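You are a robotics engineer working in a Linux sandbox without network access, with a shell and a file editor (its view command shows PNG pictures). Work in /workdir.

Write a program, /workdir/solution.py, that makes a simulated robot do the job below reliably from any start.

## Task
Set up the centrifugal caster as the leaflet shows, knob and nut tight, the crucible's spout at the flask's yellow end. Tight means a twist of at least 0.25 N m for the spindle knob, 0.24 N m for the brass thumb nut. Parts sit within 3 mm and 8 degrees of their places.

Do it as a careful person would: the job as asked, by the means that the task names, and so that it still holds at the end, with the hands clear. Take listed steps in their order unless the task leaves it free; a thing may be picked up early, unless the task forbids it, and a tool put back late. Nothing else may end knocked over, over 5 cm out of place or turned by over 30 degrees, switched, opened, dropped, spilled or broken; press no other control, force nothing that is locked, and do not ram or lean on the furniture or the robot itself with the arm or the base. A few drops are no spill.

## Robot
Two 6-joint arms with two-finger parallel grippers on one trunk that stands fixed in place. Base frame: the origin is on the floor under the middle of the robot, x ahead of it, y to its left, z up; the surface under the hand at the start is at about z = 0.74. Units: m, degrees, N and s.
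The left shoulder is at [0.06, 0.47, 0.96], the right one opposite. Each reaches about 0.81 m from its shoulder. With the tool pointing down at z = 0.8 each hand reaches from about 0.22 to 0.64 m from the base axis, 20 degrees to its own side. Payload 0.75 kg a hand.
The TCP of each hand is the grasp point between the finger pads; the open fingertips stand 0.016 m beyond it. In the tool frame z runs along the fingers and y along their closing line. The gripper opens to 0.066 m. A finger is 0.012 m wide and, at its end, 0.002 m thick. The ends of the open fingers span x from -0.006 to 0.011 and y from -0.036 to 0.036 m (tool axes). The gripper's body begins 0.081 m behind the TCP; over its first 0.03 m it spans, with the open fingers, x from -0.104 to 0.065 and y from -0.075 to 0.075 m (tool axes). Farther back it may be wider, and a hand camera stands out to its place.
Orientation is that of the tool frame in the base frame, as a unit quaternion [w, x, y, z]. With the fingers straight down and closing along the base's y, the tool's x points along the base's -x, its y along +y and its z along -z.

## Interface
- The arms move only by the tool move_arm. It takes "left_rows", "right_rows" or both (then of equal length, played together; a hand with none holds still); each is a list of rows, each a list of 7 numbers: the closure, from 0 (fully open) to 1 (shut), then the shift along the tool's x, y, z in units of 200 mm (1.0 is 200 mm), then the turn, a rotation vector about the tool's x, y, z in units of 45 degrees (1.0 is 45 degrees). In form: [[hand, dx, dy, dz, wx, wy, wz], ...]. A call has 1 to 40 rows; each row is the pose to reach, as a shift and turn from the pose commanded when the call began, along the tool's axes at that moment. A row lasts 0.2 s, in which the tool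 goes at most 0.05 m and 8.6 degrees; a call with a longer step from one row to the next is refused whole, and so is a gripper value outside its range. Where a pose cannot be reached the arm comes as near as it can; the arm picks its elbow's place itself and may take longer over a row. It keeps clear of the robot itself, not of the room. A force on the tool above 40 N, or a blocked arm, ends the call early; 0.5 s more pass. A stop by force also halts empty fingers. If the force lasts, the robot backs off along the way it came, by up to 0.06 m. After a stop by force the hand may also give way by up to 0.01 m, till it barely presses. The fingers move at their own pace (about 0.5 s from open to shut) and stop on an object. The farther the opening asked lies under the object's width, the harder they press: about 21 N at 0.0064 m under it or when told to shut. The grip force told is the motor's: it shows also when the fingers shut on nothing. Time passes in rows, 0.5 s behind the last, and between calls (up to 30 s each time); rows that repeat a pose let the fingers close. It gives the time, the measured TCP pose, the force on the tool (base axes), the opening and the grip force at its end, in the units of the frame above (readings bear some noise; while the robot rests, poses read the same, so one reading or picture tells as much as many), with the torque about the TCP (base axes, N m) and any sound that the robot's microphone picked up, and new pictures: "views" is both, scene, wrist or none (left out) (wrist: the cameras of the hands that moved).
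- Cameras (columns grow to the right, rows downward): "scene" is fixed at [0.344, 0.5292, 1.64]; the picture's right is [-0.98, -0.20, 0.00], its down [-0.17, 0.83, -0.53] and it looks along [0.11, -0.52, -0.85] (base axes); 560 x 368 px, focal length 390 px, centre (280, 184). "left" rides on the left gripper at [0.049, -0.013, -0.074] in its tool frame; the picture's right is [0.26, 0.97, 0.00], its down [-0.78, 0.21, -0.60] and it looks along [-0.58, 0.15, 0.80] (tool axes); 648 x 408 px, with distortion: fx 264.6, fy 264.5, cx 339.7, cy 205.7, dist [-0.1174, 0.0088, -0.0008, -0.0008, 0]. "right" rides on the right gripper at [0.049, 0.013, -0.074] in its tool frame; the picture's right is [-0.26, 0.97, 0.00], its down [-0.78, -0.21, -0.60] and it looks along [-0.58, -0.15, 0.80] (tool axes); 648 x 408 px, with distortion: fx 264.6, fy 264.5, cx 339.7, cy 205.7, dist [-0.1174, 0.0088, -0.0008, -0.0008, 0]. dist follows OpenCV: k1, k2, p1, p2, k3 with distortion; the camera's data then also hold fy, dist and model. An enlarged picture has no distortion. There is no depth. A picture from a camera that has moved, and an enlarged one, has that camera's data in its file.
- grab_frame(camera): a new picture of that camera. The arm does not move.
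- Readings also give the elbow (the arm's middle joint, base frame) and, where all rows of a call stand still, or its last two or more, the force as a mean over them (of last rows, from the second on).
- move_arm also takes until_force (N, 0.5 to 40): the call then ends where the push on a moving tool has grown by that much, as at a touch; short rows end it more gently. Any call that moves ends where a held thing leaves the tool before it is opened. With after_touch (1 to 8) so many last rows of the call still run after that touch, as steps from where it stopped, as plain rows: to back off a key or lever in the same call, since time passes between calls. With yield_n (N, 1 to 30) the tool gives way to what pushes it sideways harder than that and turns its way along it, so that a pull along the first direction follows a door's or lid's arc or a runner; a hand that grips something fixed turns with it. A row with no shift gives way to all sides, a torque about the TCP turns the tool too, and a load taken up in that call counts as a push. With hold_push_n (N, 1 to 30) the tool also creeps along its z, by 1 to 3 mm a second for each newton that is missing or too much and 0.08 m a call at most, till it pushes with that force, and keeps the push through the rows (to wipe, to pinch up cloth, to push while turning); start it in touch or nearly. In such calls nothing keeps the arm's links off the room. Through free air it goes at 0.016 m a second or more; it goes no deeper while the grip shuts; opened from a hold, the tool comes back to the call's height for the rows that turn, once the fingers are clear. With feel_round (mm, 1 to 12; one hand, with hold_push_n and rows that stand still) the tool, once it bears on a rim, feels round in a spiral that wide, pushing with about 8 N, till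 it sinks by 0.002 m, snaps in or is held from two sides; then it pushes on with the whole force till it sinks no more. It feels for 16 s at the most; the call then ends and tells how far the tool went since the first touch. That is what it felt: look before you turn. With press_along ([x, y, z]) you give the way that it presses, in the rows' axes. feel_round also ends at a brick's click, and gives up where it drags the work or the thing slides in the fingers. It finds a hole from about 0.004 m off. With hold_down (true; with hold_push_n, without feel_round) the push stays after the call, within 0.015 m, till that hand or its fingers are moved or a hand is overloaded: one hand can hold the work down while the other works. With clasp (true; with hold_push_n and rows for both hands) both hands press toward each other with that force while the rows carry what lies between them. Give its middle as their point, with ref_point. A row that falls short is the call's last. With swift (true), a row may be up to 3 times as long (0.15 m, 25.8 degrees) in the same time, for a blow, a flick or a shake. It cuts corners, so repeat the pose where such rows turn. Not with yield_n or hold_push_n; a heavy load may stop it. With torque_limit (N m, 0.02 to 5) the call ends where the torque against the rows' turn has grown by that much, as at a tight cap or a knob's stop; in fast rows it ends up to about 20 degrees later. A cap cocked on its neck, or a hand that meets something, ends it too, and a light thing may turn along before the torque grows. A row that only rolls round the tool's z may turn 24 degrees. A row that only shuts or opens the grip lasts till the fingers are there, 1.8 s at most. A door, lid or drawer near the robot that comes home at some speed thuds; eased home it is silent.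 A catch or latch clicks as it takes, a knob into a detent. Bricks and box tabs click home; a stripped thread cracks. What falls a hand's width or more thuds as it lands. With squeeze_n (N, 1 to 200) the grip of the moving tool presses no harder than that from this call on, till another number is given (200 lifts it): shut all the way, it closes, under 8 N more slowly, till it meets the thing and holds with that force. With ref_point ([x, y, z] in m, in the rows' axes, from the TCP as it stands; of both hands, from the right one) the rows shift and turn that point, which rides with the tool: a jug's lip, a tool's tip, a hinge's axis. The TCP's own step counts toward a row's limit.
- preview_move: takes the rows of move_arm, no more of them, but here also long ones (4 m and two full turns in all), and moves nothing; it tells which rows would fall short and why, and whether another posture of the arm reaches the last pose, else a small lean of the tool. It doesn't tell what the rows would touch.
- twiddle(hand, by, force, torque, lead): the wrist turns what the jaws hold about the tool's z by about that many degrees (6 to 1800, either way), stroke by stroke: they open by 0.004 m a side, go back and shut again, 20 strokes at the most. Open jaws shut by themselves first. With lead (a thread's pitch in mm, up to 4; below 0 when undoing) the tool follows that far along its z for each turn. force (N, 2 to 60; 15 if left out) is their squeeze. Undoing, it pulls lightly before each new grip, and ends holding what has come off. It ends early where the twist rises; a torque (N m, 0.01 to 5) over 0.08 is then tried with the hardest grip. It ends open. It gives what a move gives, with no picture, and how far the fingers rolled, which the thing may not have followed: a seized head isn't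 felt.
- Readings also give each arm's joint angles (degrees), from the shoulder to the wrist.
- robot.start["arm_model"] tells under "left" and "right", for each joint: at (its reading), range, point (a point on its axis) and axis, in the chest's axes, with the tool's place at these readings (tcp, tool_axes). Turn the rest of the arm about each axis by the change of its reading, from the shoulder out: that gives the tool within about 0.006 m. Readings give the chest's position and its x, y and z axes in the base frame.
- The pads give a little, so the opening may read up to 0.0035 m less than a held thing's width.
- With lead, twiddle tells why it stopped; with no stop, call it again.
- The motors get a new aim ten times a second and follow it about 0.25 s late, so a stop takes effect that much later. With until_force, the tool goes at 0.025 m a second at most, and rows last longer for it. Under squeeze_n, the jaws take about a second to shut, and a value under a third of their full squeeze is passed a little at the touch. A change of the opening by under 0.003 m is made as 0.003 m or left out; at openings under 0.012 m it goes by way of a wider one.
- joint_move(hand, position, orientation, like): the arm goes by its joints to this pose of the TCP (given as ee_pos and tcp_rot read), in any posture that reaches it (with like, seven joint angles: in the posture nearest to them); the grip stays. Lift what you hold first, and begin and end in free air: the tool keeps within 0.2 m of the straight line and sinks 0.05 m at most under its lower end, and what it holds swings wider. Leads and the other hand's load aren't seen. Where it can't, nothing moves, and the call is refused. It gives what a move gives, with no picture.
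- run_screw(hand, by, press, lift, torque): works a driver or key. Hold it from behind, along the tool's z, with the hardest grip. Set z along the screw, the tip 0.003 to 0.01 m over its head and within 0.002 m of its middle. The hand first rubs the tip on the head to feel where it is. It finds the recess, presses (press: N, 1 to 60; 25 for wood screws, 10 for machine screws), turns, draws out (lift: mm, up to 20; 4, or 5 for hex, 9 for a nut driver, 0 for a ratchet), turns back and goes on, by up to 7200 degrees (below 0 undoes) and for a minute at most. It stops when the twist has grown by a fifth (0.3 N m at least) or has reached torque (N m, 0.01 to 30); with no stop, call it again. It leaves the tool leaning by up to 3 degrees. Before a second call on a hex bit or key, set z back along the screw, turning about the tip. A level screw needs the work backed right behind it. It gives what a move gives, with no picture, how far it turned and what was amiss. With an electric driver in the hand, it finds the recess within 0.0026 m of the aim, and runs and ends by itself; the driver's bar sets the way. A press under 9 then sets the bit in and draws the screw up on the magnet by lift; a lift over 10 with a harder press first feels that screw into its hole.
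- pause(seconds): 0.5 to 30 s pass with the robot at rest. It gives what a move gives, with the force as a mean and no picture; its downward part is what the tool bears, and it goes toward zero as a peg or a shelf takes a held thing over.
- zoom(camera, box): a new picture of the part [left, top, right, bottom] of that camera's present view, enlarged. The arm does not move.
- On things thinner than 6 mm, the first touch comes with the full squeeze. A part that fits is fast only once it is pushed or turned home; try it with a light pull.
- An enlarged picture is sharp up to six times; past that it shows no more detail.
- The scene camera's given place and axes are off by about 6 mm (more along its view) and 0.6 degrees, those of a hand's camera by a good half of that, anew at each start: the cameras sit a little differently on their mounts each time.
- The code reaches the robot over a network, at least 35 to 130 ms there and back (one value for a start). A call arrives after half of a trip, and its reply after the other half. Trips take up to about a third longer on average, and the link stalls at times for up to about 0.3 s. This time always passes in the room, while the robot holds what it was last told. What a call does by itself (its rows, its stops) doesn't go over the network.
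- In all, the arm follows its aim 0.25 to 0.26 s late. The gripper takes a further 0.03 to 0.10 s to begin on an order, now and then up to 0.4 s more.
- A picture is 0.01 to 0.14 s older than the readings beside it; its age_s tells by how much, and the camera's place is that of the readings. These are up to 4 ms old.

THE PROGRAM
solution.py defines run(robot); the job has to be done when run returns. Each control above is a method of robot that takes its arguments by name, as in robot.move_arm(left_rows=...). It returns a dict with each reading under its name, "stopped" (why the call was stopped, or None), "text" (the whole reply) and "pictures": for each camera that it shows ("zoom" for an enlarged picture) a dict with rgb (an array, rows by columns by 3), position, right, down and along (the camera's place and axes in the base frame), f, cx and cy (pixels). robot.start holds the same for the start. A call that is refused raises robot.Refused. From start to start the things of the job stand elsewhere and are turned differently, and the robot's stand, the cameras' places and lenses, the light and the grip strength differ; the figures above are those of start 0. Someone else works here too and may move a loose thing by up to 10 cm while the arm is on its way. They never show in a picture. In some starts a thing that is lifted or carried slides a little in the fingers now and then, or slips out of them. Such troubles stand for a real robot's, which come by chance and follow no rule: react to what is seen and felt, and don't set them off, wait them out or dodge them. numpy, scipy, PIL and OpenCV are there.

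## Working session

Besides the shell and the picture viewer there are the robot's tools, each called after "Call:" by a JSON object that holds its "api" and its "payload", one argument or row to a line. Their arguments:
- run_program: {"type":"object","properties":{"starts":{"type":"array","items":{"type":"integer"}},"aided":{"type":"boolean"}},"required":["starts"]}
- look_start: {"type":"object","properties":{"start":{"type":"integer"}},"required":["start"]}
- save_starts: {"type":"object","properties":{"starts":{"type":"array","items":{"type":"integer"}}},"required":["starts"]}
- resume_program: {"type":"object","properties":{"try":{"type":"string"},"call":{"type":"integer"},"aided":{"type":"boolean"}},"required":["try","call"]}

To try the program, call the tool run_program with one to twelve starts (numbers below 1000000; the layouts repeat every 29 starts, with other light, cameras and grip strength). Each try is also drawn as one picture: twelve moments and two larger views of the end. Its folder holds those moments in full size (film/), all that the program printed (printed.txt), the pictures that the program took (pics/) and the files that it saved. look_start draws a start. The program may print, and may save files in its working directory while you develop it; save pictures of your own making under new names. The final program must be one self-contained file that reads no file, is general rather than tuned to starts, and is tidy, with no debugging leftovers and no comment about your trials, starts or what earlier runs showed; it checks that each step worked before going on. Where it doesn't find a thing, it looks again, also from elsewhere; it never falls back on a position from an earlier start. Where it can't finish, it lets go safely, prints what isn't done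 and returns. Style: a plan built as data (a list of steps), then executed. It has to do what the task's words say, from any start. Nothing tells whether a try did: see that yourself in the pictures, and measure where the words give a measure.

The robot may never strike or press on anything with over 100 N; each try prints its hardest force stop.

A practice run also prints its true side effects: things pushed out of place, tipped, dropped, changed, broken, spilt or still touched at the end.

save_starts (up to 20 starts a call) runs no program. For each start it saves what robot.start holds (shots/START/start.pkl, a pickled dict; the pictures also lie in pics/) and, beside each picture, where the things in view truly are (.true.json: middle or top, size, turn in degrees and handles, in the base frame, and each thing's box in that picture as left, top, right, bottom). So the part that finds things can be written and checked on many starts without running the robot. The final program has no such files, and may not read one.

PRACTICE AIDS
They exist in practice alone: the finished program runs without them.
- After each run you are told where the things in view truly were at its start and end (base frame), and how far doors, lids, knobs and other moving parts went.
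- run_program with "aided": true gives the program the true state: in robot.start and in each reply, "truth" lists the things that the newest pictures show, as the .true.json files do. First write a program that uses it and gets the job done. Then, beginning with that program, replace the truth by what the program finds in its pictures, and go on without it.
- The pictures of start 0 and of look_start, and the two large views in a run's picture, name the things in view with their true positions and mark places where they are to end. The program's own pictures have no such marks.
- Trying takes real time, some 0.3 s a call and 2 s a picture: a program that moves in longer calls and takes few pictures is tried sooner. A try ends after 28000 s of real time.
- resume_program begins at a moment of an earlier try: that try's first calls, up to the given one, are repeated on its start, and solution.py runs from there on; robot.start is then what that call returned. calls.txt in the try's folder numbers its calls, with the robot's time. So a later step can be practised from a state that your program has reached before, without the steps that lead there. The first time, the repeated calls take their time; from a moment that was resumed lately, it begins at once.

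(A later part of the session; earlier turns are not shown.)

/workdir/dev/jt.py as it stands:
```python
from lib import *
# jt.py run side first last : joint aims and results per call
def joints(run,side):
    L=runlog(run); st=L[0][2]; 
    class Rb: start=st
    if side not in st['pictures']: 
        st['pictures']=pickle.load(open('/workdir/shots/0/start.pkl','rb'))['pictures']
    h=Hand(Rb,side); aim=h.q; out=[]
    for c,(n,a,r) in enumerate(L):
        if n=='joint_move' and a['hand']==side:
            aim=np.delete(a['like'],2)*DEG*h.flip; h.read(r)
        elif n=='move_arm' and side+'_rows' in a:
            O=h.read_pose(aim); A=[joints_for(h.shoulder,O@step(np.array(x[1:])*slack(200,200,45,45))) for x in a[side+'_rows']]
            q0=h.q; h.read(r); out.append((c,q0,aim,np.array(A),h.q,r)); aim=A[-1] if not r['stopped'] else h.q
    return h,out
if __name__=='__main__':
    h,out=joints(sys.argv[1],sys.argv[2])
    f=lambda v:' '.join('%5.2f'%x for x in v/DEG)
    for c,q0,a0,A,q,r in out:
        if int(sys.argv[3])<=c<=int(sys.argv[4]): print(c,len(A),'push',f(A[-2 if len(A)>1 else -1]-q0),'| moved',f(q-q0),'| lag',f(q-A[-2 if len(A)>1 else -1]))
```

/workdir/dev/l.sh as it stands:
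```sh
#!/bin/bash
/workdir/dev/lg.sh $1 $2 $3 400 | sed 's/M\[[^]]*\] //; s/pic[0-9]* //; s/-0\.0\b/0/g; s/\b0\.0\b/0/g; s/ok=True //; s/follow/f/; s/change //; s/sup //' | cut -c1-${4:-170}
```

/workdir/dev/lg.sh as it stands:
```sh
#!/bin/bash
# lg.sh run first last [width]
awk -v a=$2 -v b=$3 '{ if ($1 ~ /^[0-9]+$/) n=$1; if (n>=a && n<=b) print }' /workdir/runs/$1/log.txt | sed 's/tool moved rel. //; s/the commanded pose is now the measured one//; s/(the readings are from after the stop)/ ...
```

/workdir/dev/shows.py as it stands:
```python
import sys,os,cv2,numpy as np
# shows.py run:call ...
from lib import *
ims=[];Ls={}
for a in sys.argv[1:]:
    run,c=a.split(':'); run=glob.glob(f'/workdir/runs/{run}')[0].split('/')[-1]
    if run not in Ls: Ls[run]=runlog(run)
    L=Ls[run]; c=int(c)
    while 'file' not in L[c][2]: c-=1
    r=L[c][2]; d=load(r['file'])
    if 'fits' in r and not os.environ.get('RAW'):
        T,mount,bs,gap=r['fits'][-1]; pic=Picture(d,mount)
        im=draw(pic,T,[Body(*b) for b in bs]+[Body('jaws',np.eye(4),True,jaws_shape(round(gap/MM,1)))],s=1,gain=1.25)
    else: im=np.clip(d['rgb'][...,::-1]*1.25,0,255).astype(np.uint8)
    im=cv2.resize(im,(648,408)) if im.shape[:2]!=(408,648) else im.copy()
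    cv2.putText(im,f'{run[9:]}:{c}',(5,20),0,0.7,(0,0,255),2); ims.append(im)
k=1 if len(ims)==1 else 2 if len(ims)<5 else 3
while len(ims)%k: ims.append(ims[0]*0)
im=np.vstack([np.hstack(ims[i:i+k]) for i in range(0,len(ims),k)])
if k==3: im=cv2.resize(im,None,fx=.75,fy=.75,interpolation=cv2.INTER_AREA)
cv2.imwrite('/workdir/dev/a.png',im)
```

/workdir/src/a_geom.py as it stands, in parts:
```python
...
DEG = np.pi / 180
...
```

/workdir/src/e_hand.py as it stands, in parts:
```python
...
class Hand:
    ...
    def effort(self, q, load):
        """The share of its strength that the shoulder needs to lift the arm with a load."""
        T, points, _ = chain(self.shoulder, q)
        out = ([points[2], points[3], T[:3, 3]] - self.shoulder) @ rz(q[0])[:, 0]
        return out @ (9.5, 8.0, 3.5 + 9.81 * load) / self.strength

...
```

Call:
{"api": "run_program", "payload": {
  "starts": [55,57,61,40,66,49,52,42,45,41,43,44],
  "aided": true
}}

```text
start 55: the program ran to its end; ended at 1276 s after 726 calls; force stops 0; side effects: none; picture: runs/030_start55/film.png
truly, at the start (base frame, m): caster arm middle [0.359, -0.002, 0.773], turned -89.0 degrees; spindle collar middle [0.492, 0.188, 0.745], turned -2.0 degrees; large counterweight middle [0.337, 0.36, 0.746], turned 14.0 degrees; large counterweight middle [0.659, 0.299, 0.746], turned 94.0 degrees; small counterweight middle [0.541, 0.25, 0.746], turned -12.0 degrees; crucible carriage middle [0.462, -0.085, 0.748], turned 117.0 degrees; crucible middle [0.494, -0.286, 0.758], turned -41.0 degrees; flask cradle middle [0.436, 0.12, 0.752], turned -146.0 degrees; plaster flask middle [0.654, -0.164, 0.771], turned -74.0 degrees; spindle knob middle [0.41, 0.246, 0.75], turned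 1.0 degrees; brass thumb nut middle [0.347, 0.238, 0.747], turned -52.0 degrees; pink wax ring middle [0.4, -0.415, 0.765], turned 0.0 degrees; flask rest middle [0.654, -0.164, 0.746], turned -74.0 degrees; pink wax ring middle [0.45, -0.415, 0.765], turned 0.0 degrees
truly, at the end (base frame, m): caster arm middle [0.556, 0.039, 0.835], turned -89.0 degrees; spindle collar middle [0.555, 0.055, 0.819], turned -87.0 degrees; large counterweight middle [0.554, 0.174, 0.832], turned 105.0 degrees; large counterweight middle [0.554, 0.174, 0.82], turned 84.0 degrees; small counterweight middle [0.553, 0.174, 0.844], turned 8.0 degrees; crucible carriage middle [0.557, -0.014, 0.822], turned 91.0 degrees; crucible middle [0.557, -0.021, 0.84], turned -89.0 degrees; flask cradle middle [0.557, -0.087, 0.826], turned 90.0 degrees; plaster flask middle [0.557, -0.087, 0.848], turned 180.0 degrees; spindle knob middle [0.555, 0.055, 0.834], turned 13.0 degrees; brass thumb nut middle [0.553, 0.175, 0.857], turned -49.0 degrees; pink wax ring middle [0.4, -0.415, 0.765], turned 0.0 degrees; green wax ring middle [0.4, -0.465, 0.764], turned 0.0 degrees; pink wax ring middle [0.4, -0.515, 0.765], turned 0.0 degrees; pink wax ring middle [0.45, -0.415, 0.765], turned 0.0 degrees; blue wax ring middle [0.45, -0.465, 0.764], turned 0.0 degrees
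steps 16/16 calls 726 pics 216 t=1276 real 1815 cpu 93

start 57: the program ran to its end; ended at 1297 s after 697 calls; force stops 0; side effects: none; picture: runs/030_start57/film.png
truly, at the start (base frame, m): caster arm middle [0.35, 0.144, 0.773], turned -114.0 degrees; spindle collar middle [0.463, 0.365, 0.745], turned 126.0 degrees; large counterweight middle [0.636, 0.412, 0.746], turned -65.0 degrees; large counterweight middle [0.559, 0.299, 0.746], turned 62.0 degrees; small counterweight middle [0.626, 0.199, 0.746], turned -123.0 degrees; crucible carriage middle [0.562, -0.006, 0.748], turned -77.0 degrees; crucible middle [0.316, -0.095, 0.758], turned -1.0 degrees; flask cradle middle [0.602, -0.132, 0.752], turned 166.0 degrees; plaster flask middle [0.45, -0.147, 0.771], turned -75.0 degrees; spindle knob middle [0.343, 0.349, 0.75], turned -173.0 degrees; brass thumb nut middle [0.28, 0.4, 0.747], turned 31.0 degrees; flask rest middle [0.45, -0.147, 0.746], turned -75.0 degrees; pink wax ring middle [0.35, -0.315, 0.765], turned 0.0 degrees; pink wax ring middle [0.4, -0.315, 0.765], turned 0.0 degrees; pink wax ring middle [0.45, -0.315, 0.765], turned 0.0 degrees; green wax ring middle [0.5, -0.315, 0.764], turned 0.0 degrees
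truly, at the end (base frame, m): caster arm middle [0.35, 0.144, 0.773], turned -114.0 degrees; spindle collar middle [0.463, 0.365, 0.745], turned 126.0 degrees; large counterweight middle [0.636, 0.412, 0.746], turned -65.0 degrees; large counterweight middle [0.559, 0.299, 0.746], turned 62.0 degrees; small counterweight middle [0.626, 0.199, 0.746], turned -123.0 degrees; crucible carriage middle [0.562, -0.006, 0.748], turned -77.0 degrees; crucible middle [0.316, -0.095, 0.758], turned -1.0 degrees; flask cradle middle [0.602, -0.132, 0.752], turned 166.0 degrees; plaster flask middle [0.45, -0.147, 0.771], turned -75.0 degrees; spindle knob middle [0.343, 0.349, 0.75], turned -173.0 degrees; brass thumb nut middle [0.28, 0.4, 0.747], turned 31.0 degrees; pink wax ring middle [0.35, -0.415, 0.765], turned 0.0 degrees; green wax ring middle [0.35, -0.365, 0.764], turned 0.0 degrees; green wax ring middle [0.4, -0.415, 0.764], turned 0.0 degrees; pink wax ring middle [0.35, -0.315, 0.765], turned 0.0 degrees; blue wax ring middle [0.4, -0.365, 0.764], turned 0.0 degrees
[93] locate base: the caster's base is not to be seen
[179] locate base: the caster's base is not to be seen
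[265] locate base: the caster's base is not to be seen
[351] locate base: the caster's base is not to be seen
[437] locate base: the caster's base is not to be seen
[523] locate base: the caster's base is not to be seen
[609] locate base: the caster's base is not to be seen
[695] locate base: the caster's base is not to be seen
steps 0/16 calls 697 pics 404 t=1297 real 1558 cpu 229

start 61: the program ran to its end; ended at 340 s after 172 calls; force stops 0; side effects: none; picture: runs/030_start61/film.png
truly, at the start (base frame, m): caster arm middle [0.34, -0.01, 0.773], turned -89.0 degrees; spindle collar middle [0.346, 0.231, 0.745], turned 115.0 degrees; large counterweight middle [0.654, 0.14, 0.746], turned -96.0 degrees; large counterweight middle [0.474, 0.161, 0.746], turned 143.0 degrees; small counterweight middle [0.576, 0.281, 0.746], turned 9.0 degrees; crucible carriage middle [0.573, -0.195, 0.748], turned 32.0 degrees; crucible middle [0.365, -0.325, 0.758], turned 0.0 degrees; flask cradle middle [0.512, -0.379, 0.752], turned 63.0 degrees; plaster flask middle [0.471, -0.182, 0.771], turned -100.0 degrees; spindle knob middle [0.395, 0.298, 0.75], turned -69.0 degrees; brass thumb nut middle [0.322, 0.324, 0.747], turned 12.0 degrees; flask rest middle [0.471, -0.181, 0.746], turned -100.0 degrees
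truly, at the end (base frame, m): caster arm middle [0.34, -0.01, 0.773], turned -89.0 degrees; spindle collar middle [0.346, 0.231, 0.745], turned 115.0 degrees; large counterweight middle [0.654, 0.14, 0.746], turned -96.0 degrees; large counterweight middle [0.474, 0.161, 0.746], turned 143.0 degrees; small counterweight middle [0.576, 0.281, 0.746], turned 9.0 degrees; crucible carriage middle [0.573, -0.195, 0.748], turned 32.0 degrees; crucible middle [0.365, -0.325, 0.758], turned 0.0 degrees; flask cradle middle [0.512, -0.379, 0.752], turned 63.0 degrees; plaster flask middle [0.471, -0.182, 0.771], turned -100.0 degrees; spindle knob middle [0.395, 0.298, 0.75], turned -69.0 degrees; brass thumb nut middle [0.322, 0.324, 0.747], turned 12.0 degrees; pink wax ring middle [0.4, -0.465, 0.765], turned 0.0 degrees; green wax ring middle [0.4, -0.515, 0.764], turned 0.0 degrees; pink wax ring middle [0.45, -0.465, 0.765], turned 0.0 degrees; blue wax ring middle [0.45, -0.515, 0.764], turned 0.0 degrees; pink wax ring middle [0.4, -0.565, 0.765], turned 0.0 degrees
[42] find parts: the right hand was held up
[61] find parts: the right hand was held up
[79] find parts: the right hand was held up
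[97] find parts: the right hand was held up
[115] find parts: the right hand was held up
[133] find parts: the right hand was held up
[151] find parts: the right hand was held up
[169] find parts: the right hand was held up
steps 1/16 calls 172 pics 92 t=340 real 497 cpu 68

start 40: the program ran to its end; ended at 1351 s after 741 calls; force stops 0; side effects: none; picture: runs/030_start40/film.png
truly, at the start (base frame, m): caster arm middle [0.527, 0.126, 0.773], turned 179.0 degrees; spindle collar middle [0.347, 0.023, 0.745], turned 158.0 degrees; large counterweight middle [0.592, 0.217, 0.746], turned -108.0 degrees; large counterweight middle [0.578, 0.302, 0.746], turned -26.0 degrees; small counterweight middle [0.359, 0.235, 0.746], turned -93.0 degrees; crucible carriage middle [0.42, -0.065, 0.748], turned -12.0 degrees; crucible middle [0.359, -0.34, 0.758], turned 147.0 degrees; flask cradle middle [0.383, -0.197, 0.752], turned 162.0 degrees; plaster flask middle [0.47, -0.243, 0.771], turned -78.0 degrees; spindle knob middle [0.438, 0.32, 0.75], turned 84.0 degrees; brass thumb nut middle [0.46, 0.253, 0.747], turned 143.0 degrees; flask rest middle [0.47, -0.242, 0.746], turned -78.0 degrees; knurled nut middle [0.575, 0.665, 0.748], turned -90.0 degrees; upper die half middle [0.625, 0.75, 0.748], turned 0.0 degrees; knurled nut middle [0.665, 0.665, 0.748], turned -90.0 degrees; pink wax ring middle [0.4, -0.465, 0.765], turned 0.0 degrees
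truly, at the end (base frame, m): caster arm middle [0.555, -0.011, 0.835], turned -89.0 degrees; spindle collar middle [0.556, 0.004, 0.819], turned 89.0 degrees; large counterweight middle [0.553, 0.124, 0.82], turned -89.0 degrees; large counterweight middle [0.554, 0.124, 0.832], turned -56.0 degrees; small counterweight middle [0.553, 0.125, 0.844], turned -152.0 degrees; crucible carriage middle [0.557, -0.064, 0.822], turned -89.0 degrees; crucible middle [0.556, -0.072, 0.84], turned -89.0 degrees; flask cradle middle [0.557, -0.137, 0.826], turned 89.0 degrees; plaster flask middle [0.557, -0.137, 0.848], turned 179.0 degrees; spindle knob middle [0.555, 0.005, 0.834], turned -114.0 degrees; brass thumb nut middle [0.553, 0.125, 0.857], turned 47.0 degrees; pink wax ring middle [0.4, -0.465, 0.765], turned 0.0 degrees; green wax ring middle [0.4, -0.515, 0.764], turned 0.0 degrees; pink wax ring middle [0.45, -0.465, 0.765], turned 0.0 degrees; pink wax ring middle [0.4, -0.565, 0.765], turned 0.0 degrees; blue wax ring middle [0.45, -0.515, 0.764], turned 0.0 degrees
steps 16/16 calls 741 pics 220 t=1351 real 2065 cpu 98

start 66: the program ran to its end; ended at 1343 s after 759 calls; force stops 0; side effects: none; picture: runs/030_start66/film.png
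truly, at the start (base frame, m): caster arm middle [0.337, 0.009, 0.773], turned -86.0 degrees; spindle collar middle [0.486, 0.294, 0.745], turned 77.0 degrees; large counterweight middle [0.493, 0.191, 0.746], turned -59.0 degrees; large counterweight middle [0.643, 0.179, 0.746], turned 0.0 degrees; small counterweight middle [0.502, -0.086, 0.746], turned 168.0 degrees; crucible carriage middle [0.31, -0.268, 0.748], turned -41.0 degrees; crucible middle [0.413, -0.337, 0.758], turned 20.0 degrees; flask cradle middle [0.49, -0.21, 0.752], turned -2.0 degrees; plaster flask middle [0.593, -0.258, 0.771], turned -96.0 degrees; spindle knob middle [0.412, 0.229, 0.75], turned -96.0 degrees; brass thumb nut middle [0.311, 0.248, 0.747], turned 70.0 degrees; pink wax ring middle [0.35, -0.415, 0.765], turned 0.0 degrees; pink wax ring middle [0.4, -0.415, 0.765], turned 0.0 degrees; pink wax ring middle [0.45, -0.415, 0.765], turned 0.0 degrees; green wax ring middle [0.35, -0.465, 0.764], turned 0.0 degrees; green wax ring middle [0.5, -0.415, 0.764], turned 0.0 degrees
truly, at the end (base frame, m): caster arm middle [0.505, 0.038, 0.835], turned -90.0 degrees; spindle collar middle [0.505, 0.054, 0.819], turned 110.0 degrees; large counterweight middle [0.506, 0.174, 0.832], turned -61.0 degrees; large counterweight middle [0.505, 0.174, 0.82], turned -29.0 degrees; small counterweight middle [0.506, 0.174, 0.844], turned -167.0 degrees; crucible carriage middle [0.505, -0.013, 0.822], turned 92.0 degrees; crucible middle [0.506, -0.018, 0.84], turned -88.0 degrees; flask cradle middle [0.504, -0.087, 0.826], turned -88.0 degrees; plaster flask middle [0.504, -0.085, 0.848], turned -178.0 degrees; spindle knob middle [0.505, 0.055, 0.834], turned 141.0 degrees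; brass thumb nut middle [0.506, 0.174, 0.857], turned 30.0 degrees; pink wax ring middle [0.35, -0.415, 0.765], turned 0.0 degrees; green wax ring middle [0.35, -0.465, 0.764], turned 0.0 degrees; pink wax ring middle [0.4, -0.415, 0.765], turned 0.0 degrees; pink wax ring middle [0.35, -0.515, 0.765], turned 0.0 degrees; blue wax ring middle [0.4, -0.465, 0.764], turned 0.0 degrees
[88] make room for arm: the small weight is not where it was
steps 16/16 calls 759 pics 225 t=1343 real 1946 cpu 119

start 49: the program ran to its end; ended at 1298 s after 743 calls; force stops 0; side effects: none; picture: runs/030_start49/film.png
truly, at the start (base frame, m): caster arm middle [0.345, 0.015, 0.773], turned -83.0 degrees; spindle collar middle [0.354, 0.286, 0.745], turned -103.0 degrees; large counterweight middle [0.438, 0.119, 0.746], turned 96.0 degrees; large counterweight middle [0.598, 0.269, 0.746], turned -101.0 degrees; small counterweight middle [0.542, 0.184, 0.746], turned 98.0 degrees; crucible carriage middle [0.592, -0.127, 0.748], turned 101.0 degrees; crucible middle [0.466, -0.232, 0.758], turned -146.0 degrees; flask cradle middle [0.477, -0.103, 0.752], turned -56.0 degrees; plaster flask middle [0.653, -0.266, 0.771], turned -114.0 degrees; spindle knob middle [0.492, 0.354, 0.75], turned 13.0 degrees; brass thumb nut middle [0.414, 0.322, 0.747], turned -29.0 degrees; pink wax ring middle [0.4, -0.415, 0.765], turned 0.0 degrees; pink wax ring middle [0.45, -0.415, 0.765], turned 0.0 degrees; pink wax ring middle [0.5, -0.415, 0.765], turned 0.0 degrees; green wax ring middle [0.4, -0.465, 0.764], turned 0.0 degrees; blue wax ring middle [0.45, -0.465, 0.764], turned 0.0 degrees
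truly, at the end (base frame, m): caster arm middle [0.556, 0.038, 0.835], turned -89.0 degrees; spindle collar middle [0.554, 0.055, 0.819], turned 162.0 degrees; large counterweight middle [0.553, 0.174, 0.832], turned 98.0 degrees; large counterweight middle [0.553, 0.174, 0.82], turned -86.0 degrees; small counterweight middle [0.494, 0.252, 0.746], turned 107.0 degrees; crucible carriage middle [0.517, -0.265, 0.748], turned 177.0 degrees; crucible middle [0.463, -0.229, 0.758], turned -145.0 degrees; flask cradle middle [0.477, -0.103, 0.752], turned -56.0 degrees; plaster flask middle [0.653, -0.266, 0.771], turned -114.0 degrees; spindle knob middle [0.555, 0.055, 0.834], turned -138.0 degrees; brass thumb nut middle [0.414, 0.322, 0.747], turned -29.0 degrees; green wax ring middle [0.4, -0.465, 0.764], turned 0.0 degrees; pink wax ring middle [0.4, -0.415, 0.765], turned 0.0 degrees; pink wax ring middle [0.4, -0.515, 0.765], turned 0.0 degrees; blue wax ring middle [0.45, -0.465, 0.764], turned 0.0 degrees; green wax ring middle [0.45, -0.515, 0.764], turned 0.0 degrees
[70] make room for arm: the carriage is not where it was
[101] fit arm: the arm is not where it was
[382] fit large weight: the large weight does not sit right
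[389] fit large weight: the large weight is not where it was
[505] fit large weight: no large weight is to be seen
[565] fit large weight: no large weight is to be seen
[625] fit large weight: no large weight is to be seen
[684] fit large weight: no large weight is to be seen
[743] fit large weight: no large weight is to be seen
RuntimeError: too many troubles

start 52: the program ran to its end; ended at 1444 s after 888 calls; force stops 0; side effects: none; picture: runs/030_start52/film.png
truly, at the start (base frame, m): caster arm middle [0.394, -0.146, 0.773], turned -86.0 degrees; spindle collar middle [0.609, 0.155, 0.745], turned -82.0 degrees; large counterweight middle [0.527, 0.159, 0.746], turned -74.0 degrees; large counterweight middle [0.407, 0.09, 0.746], turned 35.0 degrees; small counterweight middle [0.411, 0.186, 0.746], turned 109.0 degrees; crucible carriage middle [0.622, -0.204, 0.748], turned -14.0 degrees; crucible middle [0.515, -0.419, 0.758], turned -87.0 degrees; flask cradle middle [0.514, -0.203, 0.752], turned -173.0 degrees; plaster flask middle [0.486, -0.321, 0.771], turned -96.0 degrees; spindle knob middle [0.553, 0.257, 0.75], turned 2.0 degrees; brass thumb nut middle [0.418, 0.276, 0.747], turned -165.0 degrees; flask rest middle [0.486, -0.32, 0.746], turned -96.0 degrees; pink wax ring middle [0.4, -0.515, 0.765], turned 0.0 degrees; pink wax ring middle [0.45, -0.515, 0.765], turned 0.0 degrees; pink wax ring middle [0.5, -0.515, 0.765], turned 0.0 degrees; green wax ring middle [0.55, -0.515, 0.764], turned 0.0 degrees
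truly, at the end (base frame, m): caster arm middle [0.555, -0.061, 0.835], turned -90.0 degrees; spindle collar middle [0.556, -0.046, 0.819], turned -46.0 degrees; large counterweight middle [0.555, 0.075, 0.82], turned -48.0 degrees; large counterweight middle [0.556, 0.074, 0.832], turned 89.0 degrees; small counterweight middle [0.555, 0.074, 0.844], turned 172.0 degrees; crucible carriage middle [0.554, -0.113, 0.822], turned 90.0 degrees; crucible middle [0.555, -0.121, 0.84], turned -90.0 degrees; flask cradle middle [0.555, -0.187, 0.826], turned -90.0 degrees; plaster flask middle [0.555, -0.186, 0.848], turned 180.0 degrees; spindle knob middle [0.555, -0.045, 0.834], turned -174.0 degrees; brass thumb nut middle [0.555, 0.075, 0.857], turned -137.0 degrees; pink wax ring middle [0.4, -0.515, 0.765], turned 0.0 degrees; green wax ring middle [0.4, -0.565, 0.764], turned 0.0 degrees; pink wax ring middle [0.45, -0.515, 0.765], turned 0.0 degrees; blue wax ring middle [0.45, -0.565, 0.764], turned 0.0 degrees; pink wax ring middle [0.4, -0.615, 0.765], turned 0.0 degrees
steps 16/16 calls 888 pics 232 t=1444 real 2281 cpu 102

start 42: the program ran to its end; ended at 211 s after 101 calls; force stops 0; side effects: none; picture: runs/030_start42/film.png
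truly, at the start (base frame, m): caster arm middle [0.328, 0.098, 0.773], turned 88.0 degrees; spindle collar middle [0.613, 0.086, 0.745], turned 174.0 degrees; large counterweight middle [0.456, 0.256, 0.746], turned -30.0 degrees; large counterweight middle [0.544, 0.26, 0.746], turned 35.0 degrees; small counterweight middle [0.637, 0.252, 0.746], turned -66.0 degrees; crucible carriage middle [0.511, -0.089, 0.748], turned -103.0 degrees; crucible middle [0.311, -0.162, 0.758], turned 74.0 degrees; flask cradle middle [0.643, -0.137, 0.752], turned 145.0 degrees; plaster flask middle [0.47, -0.245, 0.771], turned -110.0 degrees; spindle knob middle [0.422, 0.359, 0.75], turned -73.0 degrees; brass thumb nut middle [0.35, 0.341, 0.747], turned -49.0 degrees; flask rest middle [0.47, -0.245, 0.746], turned -110.0 degrees
truly, at the end (base frame, m): caster arm middle [0.505, 0.039, 0.835], turned -90.0 degrees; spindle collar middle [0.613, 0.086, 0.745], turned 174.0 degrees; large counterweight middle [0.456, 0.256, 0.746], turned -30.0 degrees; large counterweight middle [0.544, 0.26, 0.746], turned 35.0 degrees; small counterweight middle [0.637, 0.252, 0.746], turned -66.0 degrees; crucible carriage middle [0.405, -0.138, 0.748], turned 148.0 degrees; crucible middle [0.311, -0.162, 0.758], turned 74.0 degrees; flask cradle middle [0.643, -0.137, 0.752], turned 145.0 degrees; plaster flask middle [0.47, -0.245, 0.771], turned -110.0 degrees; spindle knob middle [0.422, 0.359, 0.75], turned -73.0 degrees; brass thumb nut middle [0.35, 0.341, 0.747], turned -49.0 degrees; green wax ring middle [0.35, -0.465, 0.764], turned 0.0 degrees; pink wax ring middle [0.35, -0.415, 0.765], turned 0.0 degrees; pink wax ring middle [0.35, -0.515, 0.765], turned 0.0 degrees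; blue wax ring middle [0.4, -0.465, 0.764], turned 0.0 degrees; pink wax ring middle [0.4, -0.415, 0.765], turned 0.0 degrees
[95] fit collar: no grasp takes the collar to its place
[98] fit collar: no grasp takes the collar to its place
[99] fit collar: no grasp takes the collar to its place
[99] fit collar: no grasp takes the collar to its place
[99] fit collar: no grasp takes the collar to its place
[99] fit collar: no grasp takes the collar to its place
[99] fit collar: no grasp takes the collar to its place
[99] fit collar: no grasp takes the collar to its place
steps 4/16 calls 101 pics 50 t=211 real 370 cpu 60

start 45: the program ran to its end; ended at 1271 s after 728 calls; force stops 0; side effects: none; picture: runs/030_start45/film.png
truly, at the start (base frame, m): caster arm middle [0.29, -0.198, 0.773], turned 105.0 degrees; spindle collar middle [0.531, 0.119, 0.745], turned -87.0 degrees; large counterweight middle [0.316, 0.074, 0.746], turned -69.0 degrees; large counterweight middle [0.47, 0.045, 0.746], turned -53.0 degrees; small counterweight middle [0.587, -0.056, 0.746], turned 130.0 degrees; crucible carriage middle [0.255, -0.436, 0.748], turned -4.0 degrees; crucible middle [0.381, -0.468, 0.758], turned 6.0 degrees; flask cradle middle [0.475, -0.282, 0.752], turned -7.0 degrees; plaster flask middle [0.518, -0.384, 0.771], turned -93.0 degrees; spindle knob middle [0.328, 0.163, 0.75], turned -147.0 degrees; brass thumb nut middle [0.241, 0.168, 0.747], turned -4.0 degrees; flask rest middle [0.518, -0.383, 0.746], turned -93.0 degrees; green wax ring middle [0.45, -0.565, 0.764], turned 0.0 degrees; pink wax ring middle [0.4, -0.565, 0.765], turned 0.0 degrees; green wax ring middle [0.5, -0.565, 0.764], turned 0.0 degrees;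 pink wax ring middle [0.35, -0.565, 0.765], turned 0.0 degrees
truly, at the end (base frame, m): caster arm middle [0.455, -0.111, 0.835], turned -90.0 degrees; spindle collar middle [0.455, -0.096, 0.819], turned -48.0 degrees; large counterweight middle [0.455, 0.025, 0.832], turned -19.0 degrees; large counterweight middle [0.455, 0.025, 0.82], turned -17.0 degrees; small counterweight middle [0.455, 0.025, 0.844], turned 119.0 degrees; crucible carriage middle [0.456, -0.163, 0.822], turned 90.0 degrees; crucible middle [0.456, -0.17, 0.84], turned -90.0 degrees; flask cradle middle [0.455, -0.237, 0.826], turned 90.0 degrees; plaster flask middle [0.455, -0.237, 0.848], turned -180.0 degrees; spindle knob middle [0.455, -0.095, 0.834], turned 102.0 degrees; brass thumb nut middle [0.455, 0.025, 0.857], turned 43.0 degrees; pink wax ring middle [0.3, -0.565, 0.765], turned 0.0 degrees; pink wax ring middle [0.35, -0.565, 0.765], turned 0.0 degrees; pink wax ring middle [0.4, -0.565, 0.765], turned 0.0 degrees; green wax ring middle [0.3, -0.615, 0.764], turned 0.0 degrees; blue wax ring middle [0.35, -0.615, 0.764], turned 0.0 degrees
steps 16/16 calls 728 pics 236 t=1271 real 1875 cpu 119

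start 41: the program ran to its end; ended at 1170 s after 675 calls; force stops 0; side effects: none; picture: runs/030_start41/film.png
truly, at the start (base frame, m): caster arm middle [0.28, 0.078, 0.773], turned -92.0 degrees; spindle collar middle [0.383, 0.184, 0.745], turned -31.0 degrees; large counterweight middle [0.369, 0.303, 0.746], turned -43.0 degrees; large counterweight middle [0.567, 0.249, 0.746], turned 110.0 degrees; small counterweight middle [0.6, 0.16, 0.746], turned 140.0 degrees; crucible carriage middle [0.559, -0.095, 0.748], turned -94.0 degrees; crucible middle [0.342, -0.152, 0.758], turned -128.0 degrees; flask cradle middle [0.479, -0.308, 0.752], turned -176.0 degrees; plaster flask middle [0.442, -0.158, 0.771], turned -94.0 degrees; spindle knob middle [0.496, 0.333, 0.75], turned -168.0 degrees; brass thumb nut middle [0.286, 0.292, 0.747], turned -150.0 degrees; flask rest middle [0.442, -0.157, 0.746], turned -94.0 degrees
truly, at the end (base frame, m): caster arm middle [0.505, 0.038, 0.835], turned -90.0 degrees; spindle collar middle [0.506, 0.054, 0.819], turned 20.0 degrees; large counterweight middle [0.506, 0.174, 0.832], turned -37.0 degrees; large counterweight middle [0.505, 0.174, 0.82], turned 147.0 degrees; small counterweight middle [0.506, 0.174, 0.844], turned 118.0 degrees; crucible carriage middle [0.506, -0.014, 0.822], turned -90.0 degrees; crucible middle [0.505, -0.023, 0.84], turned -90.0 degrees; flask cradle middle [0.505, -0.088, 0.826], turned 89.0 degrees; plaster flask middle [0.505, -0.088, 0.848], turned 179.0 degrees; spindle knob middle [0.505, 0.055, 0.834], turned 50.0 degrees; brass thumb nut middle [0.505, 0.174, 0.857], turned -179.0 degrees; pink wax ring middle [0.35, -0.415, 0.765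], turned 0.0 degrees; green wax ring middle [0.35, -0.465, 0.764], turned 0.0 degrees; pink wax ring middle [0.35, -0.515, 0.765], turned 0.0 degrees; pink wax ring middle [0.4, -0.415, 0.765], turned 0.0 degrees; blue wax ring middle [0.4, -0.465, 0.764], turned 0.0 degrees
steps 16/16 calls 675 pics 209 t=1170 real 1721 cpu 92

start 43: the program ran to its end; ended at 1246 s after 714 calls; force stops 0; side effects: none; picture: runs/030_start43/film.png
truly, at the start (base frame, m): caster arm middle [0.319, -0.023, 0.773], turned -82.0 degrees; spindle collar middle [0.402, 0.056, 0.745], turned 51.0 degrees; large counterweight middle [0.621, 0.143, 0.746], turned -156.0 degrees; large counterweight middle [0.512, -0.196, 0.746], turned 143.0 degrees; small counterweight middle [0.408, -0.137, 0.746], turned -44.0 degrees; crucible carriage middle [0.689, -0.297, 0.748], turned 127.0 degrees; crucible middle [0.375, -0.356, 0.758], turned 179.0 degrees; flask cradle middle [0.616, -0.193, 0.752], turned 88.0 degrees; plaster flask middle [0.525, -0.331, 0.771], turned -90.0 degrees; spindle knob middle [0.461, 0.158, 0.75], turned -12.0 degrees; brass thumb nut middle [0.432, 0.253, 0.747], turned -112.0 degrees; flask rest middle [0.525, -0.33, 0.746], turned -90.0 degrees; pink wax ring middle [0.35, -0.515, 0.765], turned 0.0 degrees; pink wax ring middle [0.4, -0.515, 0.765], turned 0.0 degrees; pink wax ring middle [0.45, -0.515, 0.765], turned 0.0 degrees; green wax ring middle [0.5, -0.515, 0.764], turned 0.0 degrees
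truly, at the end (base frame, m): caster arm middle [0.505, -0.061, 0.835], turned -90.0 degrees; large counterweight middle [0.505, 0.075, 0.82], turned -151.0 degrees; small counterweight middle [0.504, 0.075, 0.844], turned -61.0 degrees; crucible carriage middle [0.504, -0.113, 0.822], turned 90.0 degrees; crucible middle [0.505, -0.121, 0.84], turned -90.0 degrees; flask cradle middle [0.505, -0.186, 0.826], turned 91.0 degrees; plaster flask middle [0.505, -0.186, 0.848], turned -179.0 degrees; spindle knob middle [0.505, -0.045, 0.834], turned -1.0 degrees; brass thumb nut middle [0.505, 0.075, 0.857], turned 144.0 degrees; pink wax ring middle [0.35, -0.515, 0.765], turned 0.0 degrees; green wax ring middle [0.35, -0.565, 0.764], turned 0.0 degrees; pink wax ring middle [0.4, -0.515, 0.765], turned 0.0 degrees; blue wax ring middle [0.4, -0.565, 0.764], turned 0.0 degrees; pink wax ring middle [0.45, -0.515, 0.765], turned 0.0 degrees; pink wax ring middle [0.35, -0.615, 0.765], turned 0.0 degrees; blue wax ring middle [0.45, -0.565, 0.764], turned 0.0 degrees
[301] fit large weight: the right hand was held up
[586] fit cradle: the right hand was held up
steps 16/16 calls 714 pics 221 t=1246 real 1779 cpu 119

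start 44: the program ran to its end; ended at 1344 s after 760 calls; force stops 0; side effects: none; picture: runs/030_start44/film.png
truly, at the start (base frame, m): caster arm middle [0.3, -0.114, 0.773], turned -98.0 degrees; spindle collar middle [0.359, 0.239, 0.745], turned -127.0 degrees; large counterweight middle [0.469, 0.104, 0.746], turned -41.0 degrees; large counterweight middle [0.603, 0.182, 0.746], turned -165.0 degrees; small counterweight middle [0.583, 0.081, 0.746], turned -139.0 degrees; crucible carriage middle [0.378, -0.364, 0.748], turned 87.0 degrees; crucible middle [0.46, -0.331, 0.758], turned 137.0 degrees; flask cradle middle [0.307, -0.438, 0.752], turned 94.0 degrees; plaster flask middle [0.587, -0.29, 0.771], turned -114.0 degrees; spindle knob middle [0.366, 0.164, 0.75], turned -161.0 degrees; brass thumb nut middle [0.273, 0.287, 0.747], turned -60.0 degrees
truly, at the end (base frame, m): caster arm middle [0.506, -0.061, 0.835], turned -90.0 degrees; spindle collar middle [0.504, -0.045, 0.819], turned -31.0 degrees; large counterweight middle [0.505, 0.075, 0.82], turned -1.0 degrees; large counterweight middle [0.505, 0.075, 0.832], turned 180.0 degrees; small counterweight middle [0.504, 0.076, 0.844], turned 179.0 degrees; crucible carriage middle [0.507, -0.113, 0.822], turned 90.0 degrees; crucible middle [0.506, -0.12, 0.84], turned -90.0 degrees; flask cradle middle [0.507, -0.187, 0.826], turned 89.0 degrees; plaster flask middle [0.507, -0.187, 0.848], turned 179.0 degrees; spindle knob middle [0.505, -0.045, 0.834], turned 165.0 degrees; brass thumb nut middle [0.505, 0.075, 0.857], turned -1.0 degrees; pink wax ring middle [0.35, -0.515, 0.765], turned 0.0 degrees; pink wax ring middle [0.4, -0.515, 0.765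], turned 0.0 degrees; green wax ring middle [0.35, -0.565, 0.764], turned 0.0 degrees; blue wax ring middle [0.4, -0.565, 0.764], turned 0.0 degrees; pink wax ring middle [0.45, -0.515, 0.765], turned 0.0 degrees
[180] tighten knob: the right hand was held up
steps 16/16 calls 760 pics 218 t=1344 real 2050 cpu 107
```

```bash
cd /workdir; dev/l.sh 030_start57 1 30 150; echo; dev/l.sh 030_start61 1 62 150
```

```text
  1 JUMP
  2 JUMP
  3 l f 15 to (360.0 100.0 1020.0) miss (-0.2 1.1 0.6)(0 0.1 0.3) F(-4.0 4.2 -3.2) gap 65.9/0.1
  7 l f 14 to (432.2 205.8 980.0) miss (-0.4 0 0.3)(0 -0.1 -0.1) F(-0.1 -0.5 -0.6) gap 65.9/0.1
  10 l base 0.87/500 (3.2 3.3 -0.1)(1.0 -1.0 0)
  11 l f 14 to (280.0 420.0 1060.0) miss (-0.9 -0.7 0.8)(0 -0.1 0) F(-0.8 -0.7 -1.7) gap 65.9/0
  12 r f 19 to (423.3 52.8 980.0) miss (0.7 1.6 -1.3)(0 0.1 0.1) F(5.1 6.6 2.1) gap 65.9/0
  15 r base ok=False 0.23/500 (0 0 0)(0 0 0)
  16 r f 19 to (280.0 -420.0 1060.0) miss (-2.7 -0.1 -0.8)(0 -0.3 0.2) F(-2.2 -0.3 -1.8) gap 65.9/0
  17 l f 15 to (220.0 120.0 1020.0) miss (-1.0 -0.6 -0.7)(0.1 0.1 -0.1) F(0 -1.3 -0.2) gap 65.9/0.1
  20 l f 14 to (442.6 214.5 980.0) miss (0.9 0.3 0.3)(-0.1 -0.1 0) F(0.2 -0.7 -0.7) gap 65.9/0
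  23 l base 0.85/500 (0.2 0 0)(0 0 0)
  24 l f 14 to (470.0 150.0 1020.0) miss (0.9 -0.4 -1.6)(0.1 0.2 -0.1) F(8.9 -6.9 4.2) gap 65.9/0
  27 l f 14 to (443.3 209.4 980.0) miss (0.2 0.4 -2.2)(0.2 0 0) F(0.8 -0.6 -1.7) gap 65.9/0
  30 l base 0.86/500 (-0.1 -0.1 -0.1)(0 0 0)

  1 JUMP
  2 JUMP
  3 l f 15 to (360.0 100.0 1020.0) miss (2.0 -0.5 -3.4)(0.3 0.3 -0.1) F(6.4 -8.0 2.9) gap 66.1/0
  7 l f 15 to (506.8 65.9 980.0) miss (0.7 0.2 1.8)(-0.3 -0.2 0) F(-1.0 -0.2 0.3) gap 66.1/0
  10 l base 0.85/500 (-7.0 -10.4 2.7)(-3.3 2.2 0.1)
  11 l f 16 to (280.0 420.0 1060.0) miss (-2.1 0.7 -0.5)(-0.1 -0.1 -0.1) F(0.3 0.3 -0.4) gap 66.1/0
  12 r f 17 to (508.2 -42.9 980.0) miss (-2.2 0.5 -2.5)(-0.2 0.1 0.3) F(-6.2 -6.9 -3.7) gap 66.1/0.2
  15 r base 0.84/500 (-13.3 -11.5 1.5)(2.8 1.0 -3.1)
== DONE locate base: call 15 t=22.6
  16 r f 16 to (280.0 -420.0 1060.0) miss (-1.3 0.8 3.0)(0.3 -0.3 -0.1) F(-1.5 0.5 -0.9) gap 66.1/0.1
  17 l f 16 to (360.0 100.0 1020.0) miss (-0.8 1.2 0.7)(-0.1 0 -0.1) F(0.6 -3.0 0.5) gap 66.1/0
  27 l f 9 to (220.0 120.0 1020.0) miss (-0.2 -0.9 -1.5)(0.2 0.1 -0.2) F(0.3 -2.8 -0.7) gap 66.1/0.1
  29 l base 0.92/497 (2.5 2.7 1.3)(0.3 -0.2 -0.3)
  30 l f 13 to (470.0 150.0 1020.0) miss (0.4 0.9 -0.3)(0.1 0.1 0.2) F(4.2 -3.2 1.5) gap 66.1/0.1
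  32 l base 0.76/500 (1.2 -0.4 0)(-0.2 -0.3 0.3)
  34 l f 16 to (280.0 420.0 1060.0) miss (-1.5 0.5 1.1)(0 -0.4 0) F(-3.0 1.9 -3.5) gap 66.1/0.1
  35 r f 16 to (360.0 -100.0 1020.0) miss (0.4 -0.6 -0.6)(-0.3 0.1 -0.2) F(-1.1 -1.9 -2.3) gap 66.1/0.1
  37 r base 0.85/500 (-2.5 3.2 0.3)(0.5 0.5 -0.1)
  38 r f 9 to (220.0 -120.0 1020.0) miss (-0.2 1.8 0.2)(-0.3 -0.1 -0.1) F(3.0 5.5 2.4) gap 66.1/0
  40 r base 0.81/500 (1.7 3.3 0.5)(-0.3 0.1 0)
  42 r f 13 to (470.0 -150.0 1020.0) miss (-9.1 -9.2 -24.2)(-3.5 4.6 0.2) F(-10.0 -7.9 -5.1) gap 66.1/0.2
find the parts: the right hand was held up
== RECOVER: call 42 t=73.4
  43 JUMP
  44 r f 16 to (280.0 -420.0 1060.0) miss (-0.1 0.4 0.4)(-0.1 -0.2 -0.1) F(0.4 1.1 0) gap 66.1/0
  45 l f 16 to (360.0 100.0 1020.0) miss (-0.4 0 0.2)(0 -0.1 -0.1) F(2.3 -3.2 1.4) gap 66.1/0.1
  47 l f 9 to (220.0 120.0 1020.0) miss (0.6 -0.7 -1.5)(0 0 0.1) F(2.3 -4.0 2.1) gap 66.1/0
  49 l base 0.92/499 (0.4 0.2 0.2)(0 0 0)
  50 l f 13 to (470.0 150.0 1020.0) miss (-0.7 0.3 -0.4)(0 0 0) F(-1.8 1.3 -2.5) gap 66.1/0
  52 l base 0.76/500 (-0.2 -0.1 -0.1)(0 0 0)
  53 l f 16 to (280.0 420.0 1060.0) miss (-0.4 0.8 0.5)(0 -0.2 0) F(-2.8 1.6 -3.6) gap 66.1/0
  54 r f 16 to (360.0 -100.0 1020.0) miss (-0.7 -0.5 -2.4)(-0.1 0.1 -0.1) F(2.1 1.0 -0.3) gap 66.1/0.1
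  56 r base 0.86/460 (-0.4 0 -0.4)(0 0 0)
  58 r f 9 to (220.0 -120.0 1020.0) miss (1.2 0.6 1.9)(0.2 -0.1 0) F(0.8 0.8 0.8) gap 66.1/0
  60 r base 0.82/500 (0.1 0.1 0.7)(-0.1 0 0)
  61 r f 13 to (470.0 -150.0 1020.0) miss (-12.4 -10.4 -36.3)(-4.9 6.5 0.1) F(4.4 3.7 1.1) gap 66.1/0
find the parts: the right hand was held up
== RECOVER: call 61 t=115.8
  62 JUMP
```

```bash
cd /workdir/dev; cat > t50.py <<'EOF'
from jt import *
for a in sys.argv[1:]:
  run,side,*cs=a.split(':')
  h,out=joints(run,side)
  for c,q0,a0,A,q,r in out:
    if str(c) in cs:
        print(run,c,'q0',(q0/DEG).round(1),'end',(q/DEG).round(1),'last aim',(A[-1]/DEG).round(1),'effort',round(h.effort(q,0),2)); print(' q1',(A[:,1]/DEG).round(0),'\n q2',(A[:,2]/DEG).round(0)); print('  ',[l for l in r['text'].split('\n') if 'reach' in l or 'short' in l])
EOF
grep -B3 "held up" ../runs/030_start4[34]/log.txt | sed 's/M\[[^]]*\] //; s/.*log.txt//' | cut -c1-150;  python3 t50.py 030_start61:right:42:61 030_start43:right:301:586 030_start44:right:180; python3 shows.py 030_start57:14 030_start57:15 030_start49:382 030_start49:381
```

```text
-TAKE large weight l cost 0.8 w52 lean 28 cant 0 slant 0 at (620.6 142.9 740.0) to (509.3 82.1 814.5)
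-  300 l grip 66 F(4.0 0.1 4.0) gap 66.0/0.0
-  301 r follow 21 to (280.0 -420.0 1060.0) miss (-4.1 0.6 15.0)(1.2 -1.0 -0.1) F(-0.5 1.2 0.2) gap 58.1/0.1
:fit the large weight: the right hand was held up
--
-  584 r follow 3 to (635.3 -189.4 781.6) miss (-1.0 -0.2 -3.0)(-0.0 0.2 -0.1) F(4.6 2.1 -1.6) gap 39.4/32.9
-  585 r pic172 held cradle sup 0.87/307 change (0.7 0.1 0.9)(0.0 -0.0 0.2) at (620.0 -189.3 758.9) tilt 0.1 true [[0.615, -0.194, 0.771] y87.0 t0 z[0
-  586 r follow 8 to (634.6 -190.0 919.5) miss (-8.8 -3.8 -24.7)(-1.7 3.1 0.1) F(12.0 6.3 1.0) gap 39.4/33.0
:fit the cradle: the right hand was held up
--
-  178 r grip 58 F(0.1 0.1 0.6) gap 57.9/0.1
-  179 l follow 24 to (280.0 420.0 1060.0) miss (-1.1 0.5 0.5)(-0.1 0.0 0.1) F(-1.8 0.4 -3.0) gap 50.9/0.1
-  180 r follow 26 to (511.8 -52.5 915.4) miss (-4.2 -2.3 -18.1)(-1.3 2.0 0.2) F(-2.3 -1.0 -2.0) gap 57.9/0.0
:tighten the knob: the right hand was held up
030_start61 42 q0 [64.4  8.8 86.2 -2.5 86.4 61.3] end [ 38.4  47.2  28.4  -2.4 111.3  34.8] last aim [ 38.5  45.8  28.5  -2.3 110.7  35.1] effort 0.73
 q1 [ 8.  8. 11. 13. 16. 19. 22. 26. 31. 37. 47. 47. 47. 47. 46.] 
 q2 [86. 86. 83. 80. 76. 71. 66. 59. 51. 41. 28. 28. 28. 28. 28.]
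   []
030_start61 61 q0 [64.   7.6 87.6 -2.2 85.6 60.9] end [ 38.5  48.6  28.3  -2.3 112.5  34.9] last aim [ 38.6  46.8  28.5  -2.2 111.9  35.1] effort 0.73
 q1 [ 6.  6. 10. 12. 15. 18. 22. 26. 31. 37. 43. 48. 48. 48. 48. 47.] 
 q2 [87. 87. 84. 81. 77. 72. 66. 60. 52. 41. 35. 29. 29. 29. 29. 29.]
   []
030_start43 301 q0 [ 40.   42.3  61.3  13.6  53.3 -37.3] end [ 12.3 -26.6 113.4  -1.5  94.   13.2] last aim [ 13.7 -30.  116.2  -0.   93.8  17.4] effort 0.14
 q1 [ 38.  38.  32.  27.  22.  18.  14.  10.   6.   2.  -2.  -6. -10. -14. -17. -21. -24. -28. -31. -31. -31. -31. -30.] 
 q2 [ 61.  61.  69.  75.  81.  86.  91.  95.  98. 102. 105. 107. 110. 112. 113. 115. 116. 116. 117. 117. 117. 117. 116.]
   []
030_start43 586 q0 [ 29.3  61.9  43.9 -14.2  59.5  36.8] end [ 29.3  57.4  29.7 -12.5  81.3  32.1] last aim [ 29.2  55.7  28.5 -12.7  81.8  32.1] effort 0.8
 q1 [57. 56. 54. 54. 53. 53. 56. 57. 57. 56.] 
 q2 [43. 42. 41. 39. 37. 34. 30. 29. 29. 29.]
   []
030_start44 180 q0 [ 12.3 -24.6 114.7   1.4  91.3  12.1] end [ 35.6  58.8  28.   24.   88.1 -69.5] last aim [ 35.6  55.9  28.5  24.1  87.7 -69.5] effort 0.8
 q1 [-25. -25. -22. -19. -16. -13. -10.  -7.  -4.  -1.   2.   6.   9.  12.  16.  19.  23.  26.  30.  34.  38.  43.  49.  57.  57.  57.  57.  56.] 
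 q2 [115. 115. 113. 112. 111. 110. 108. 106. 104. 102.  99.  96.  93.  90.  87.  83.  79.  74.  69.  64.  58.  50.  41.  28.  28.  28.  28.  28.]
   []
```

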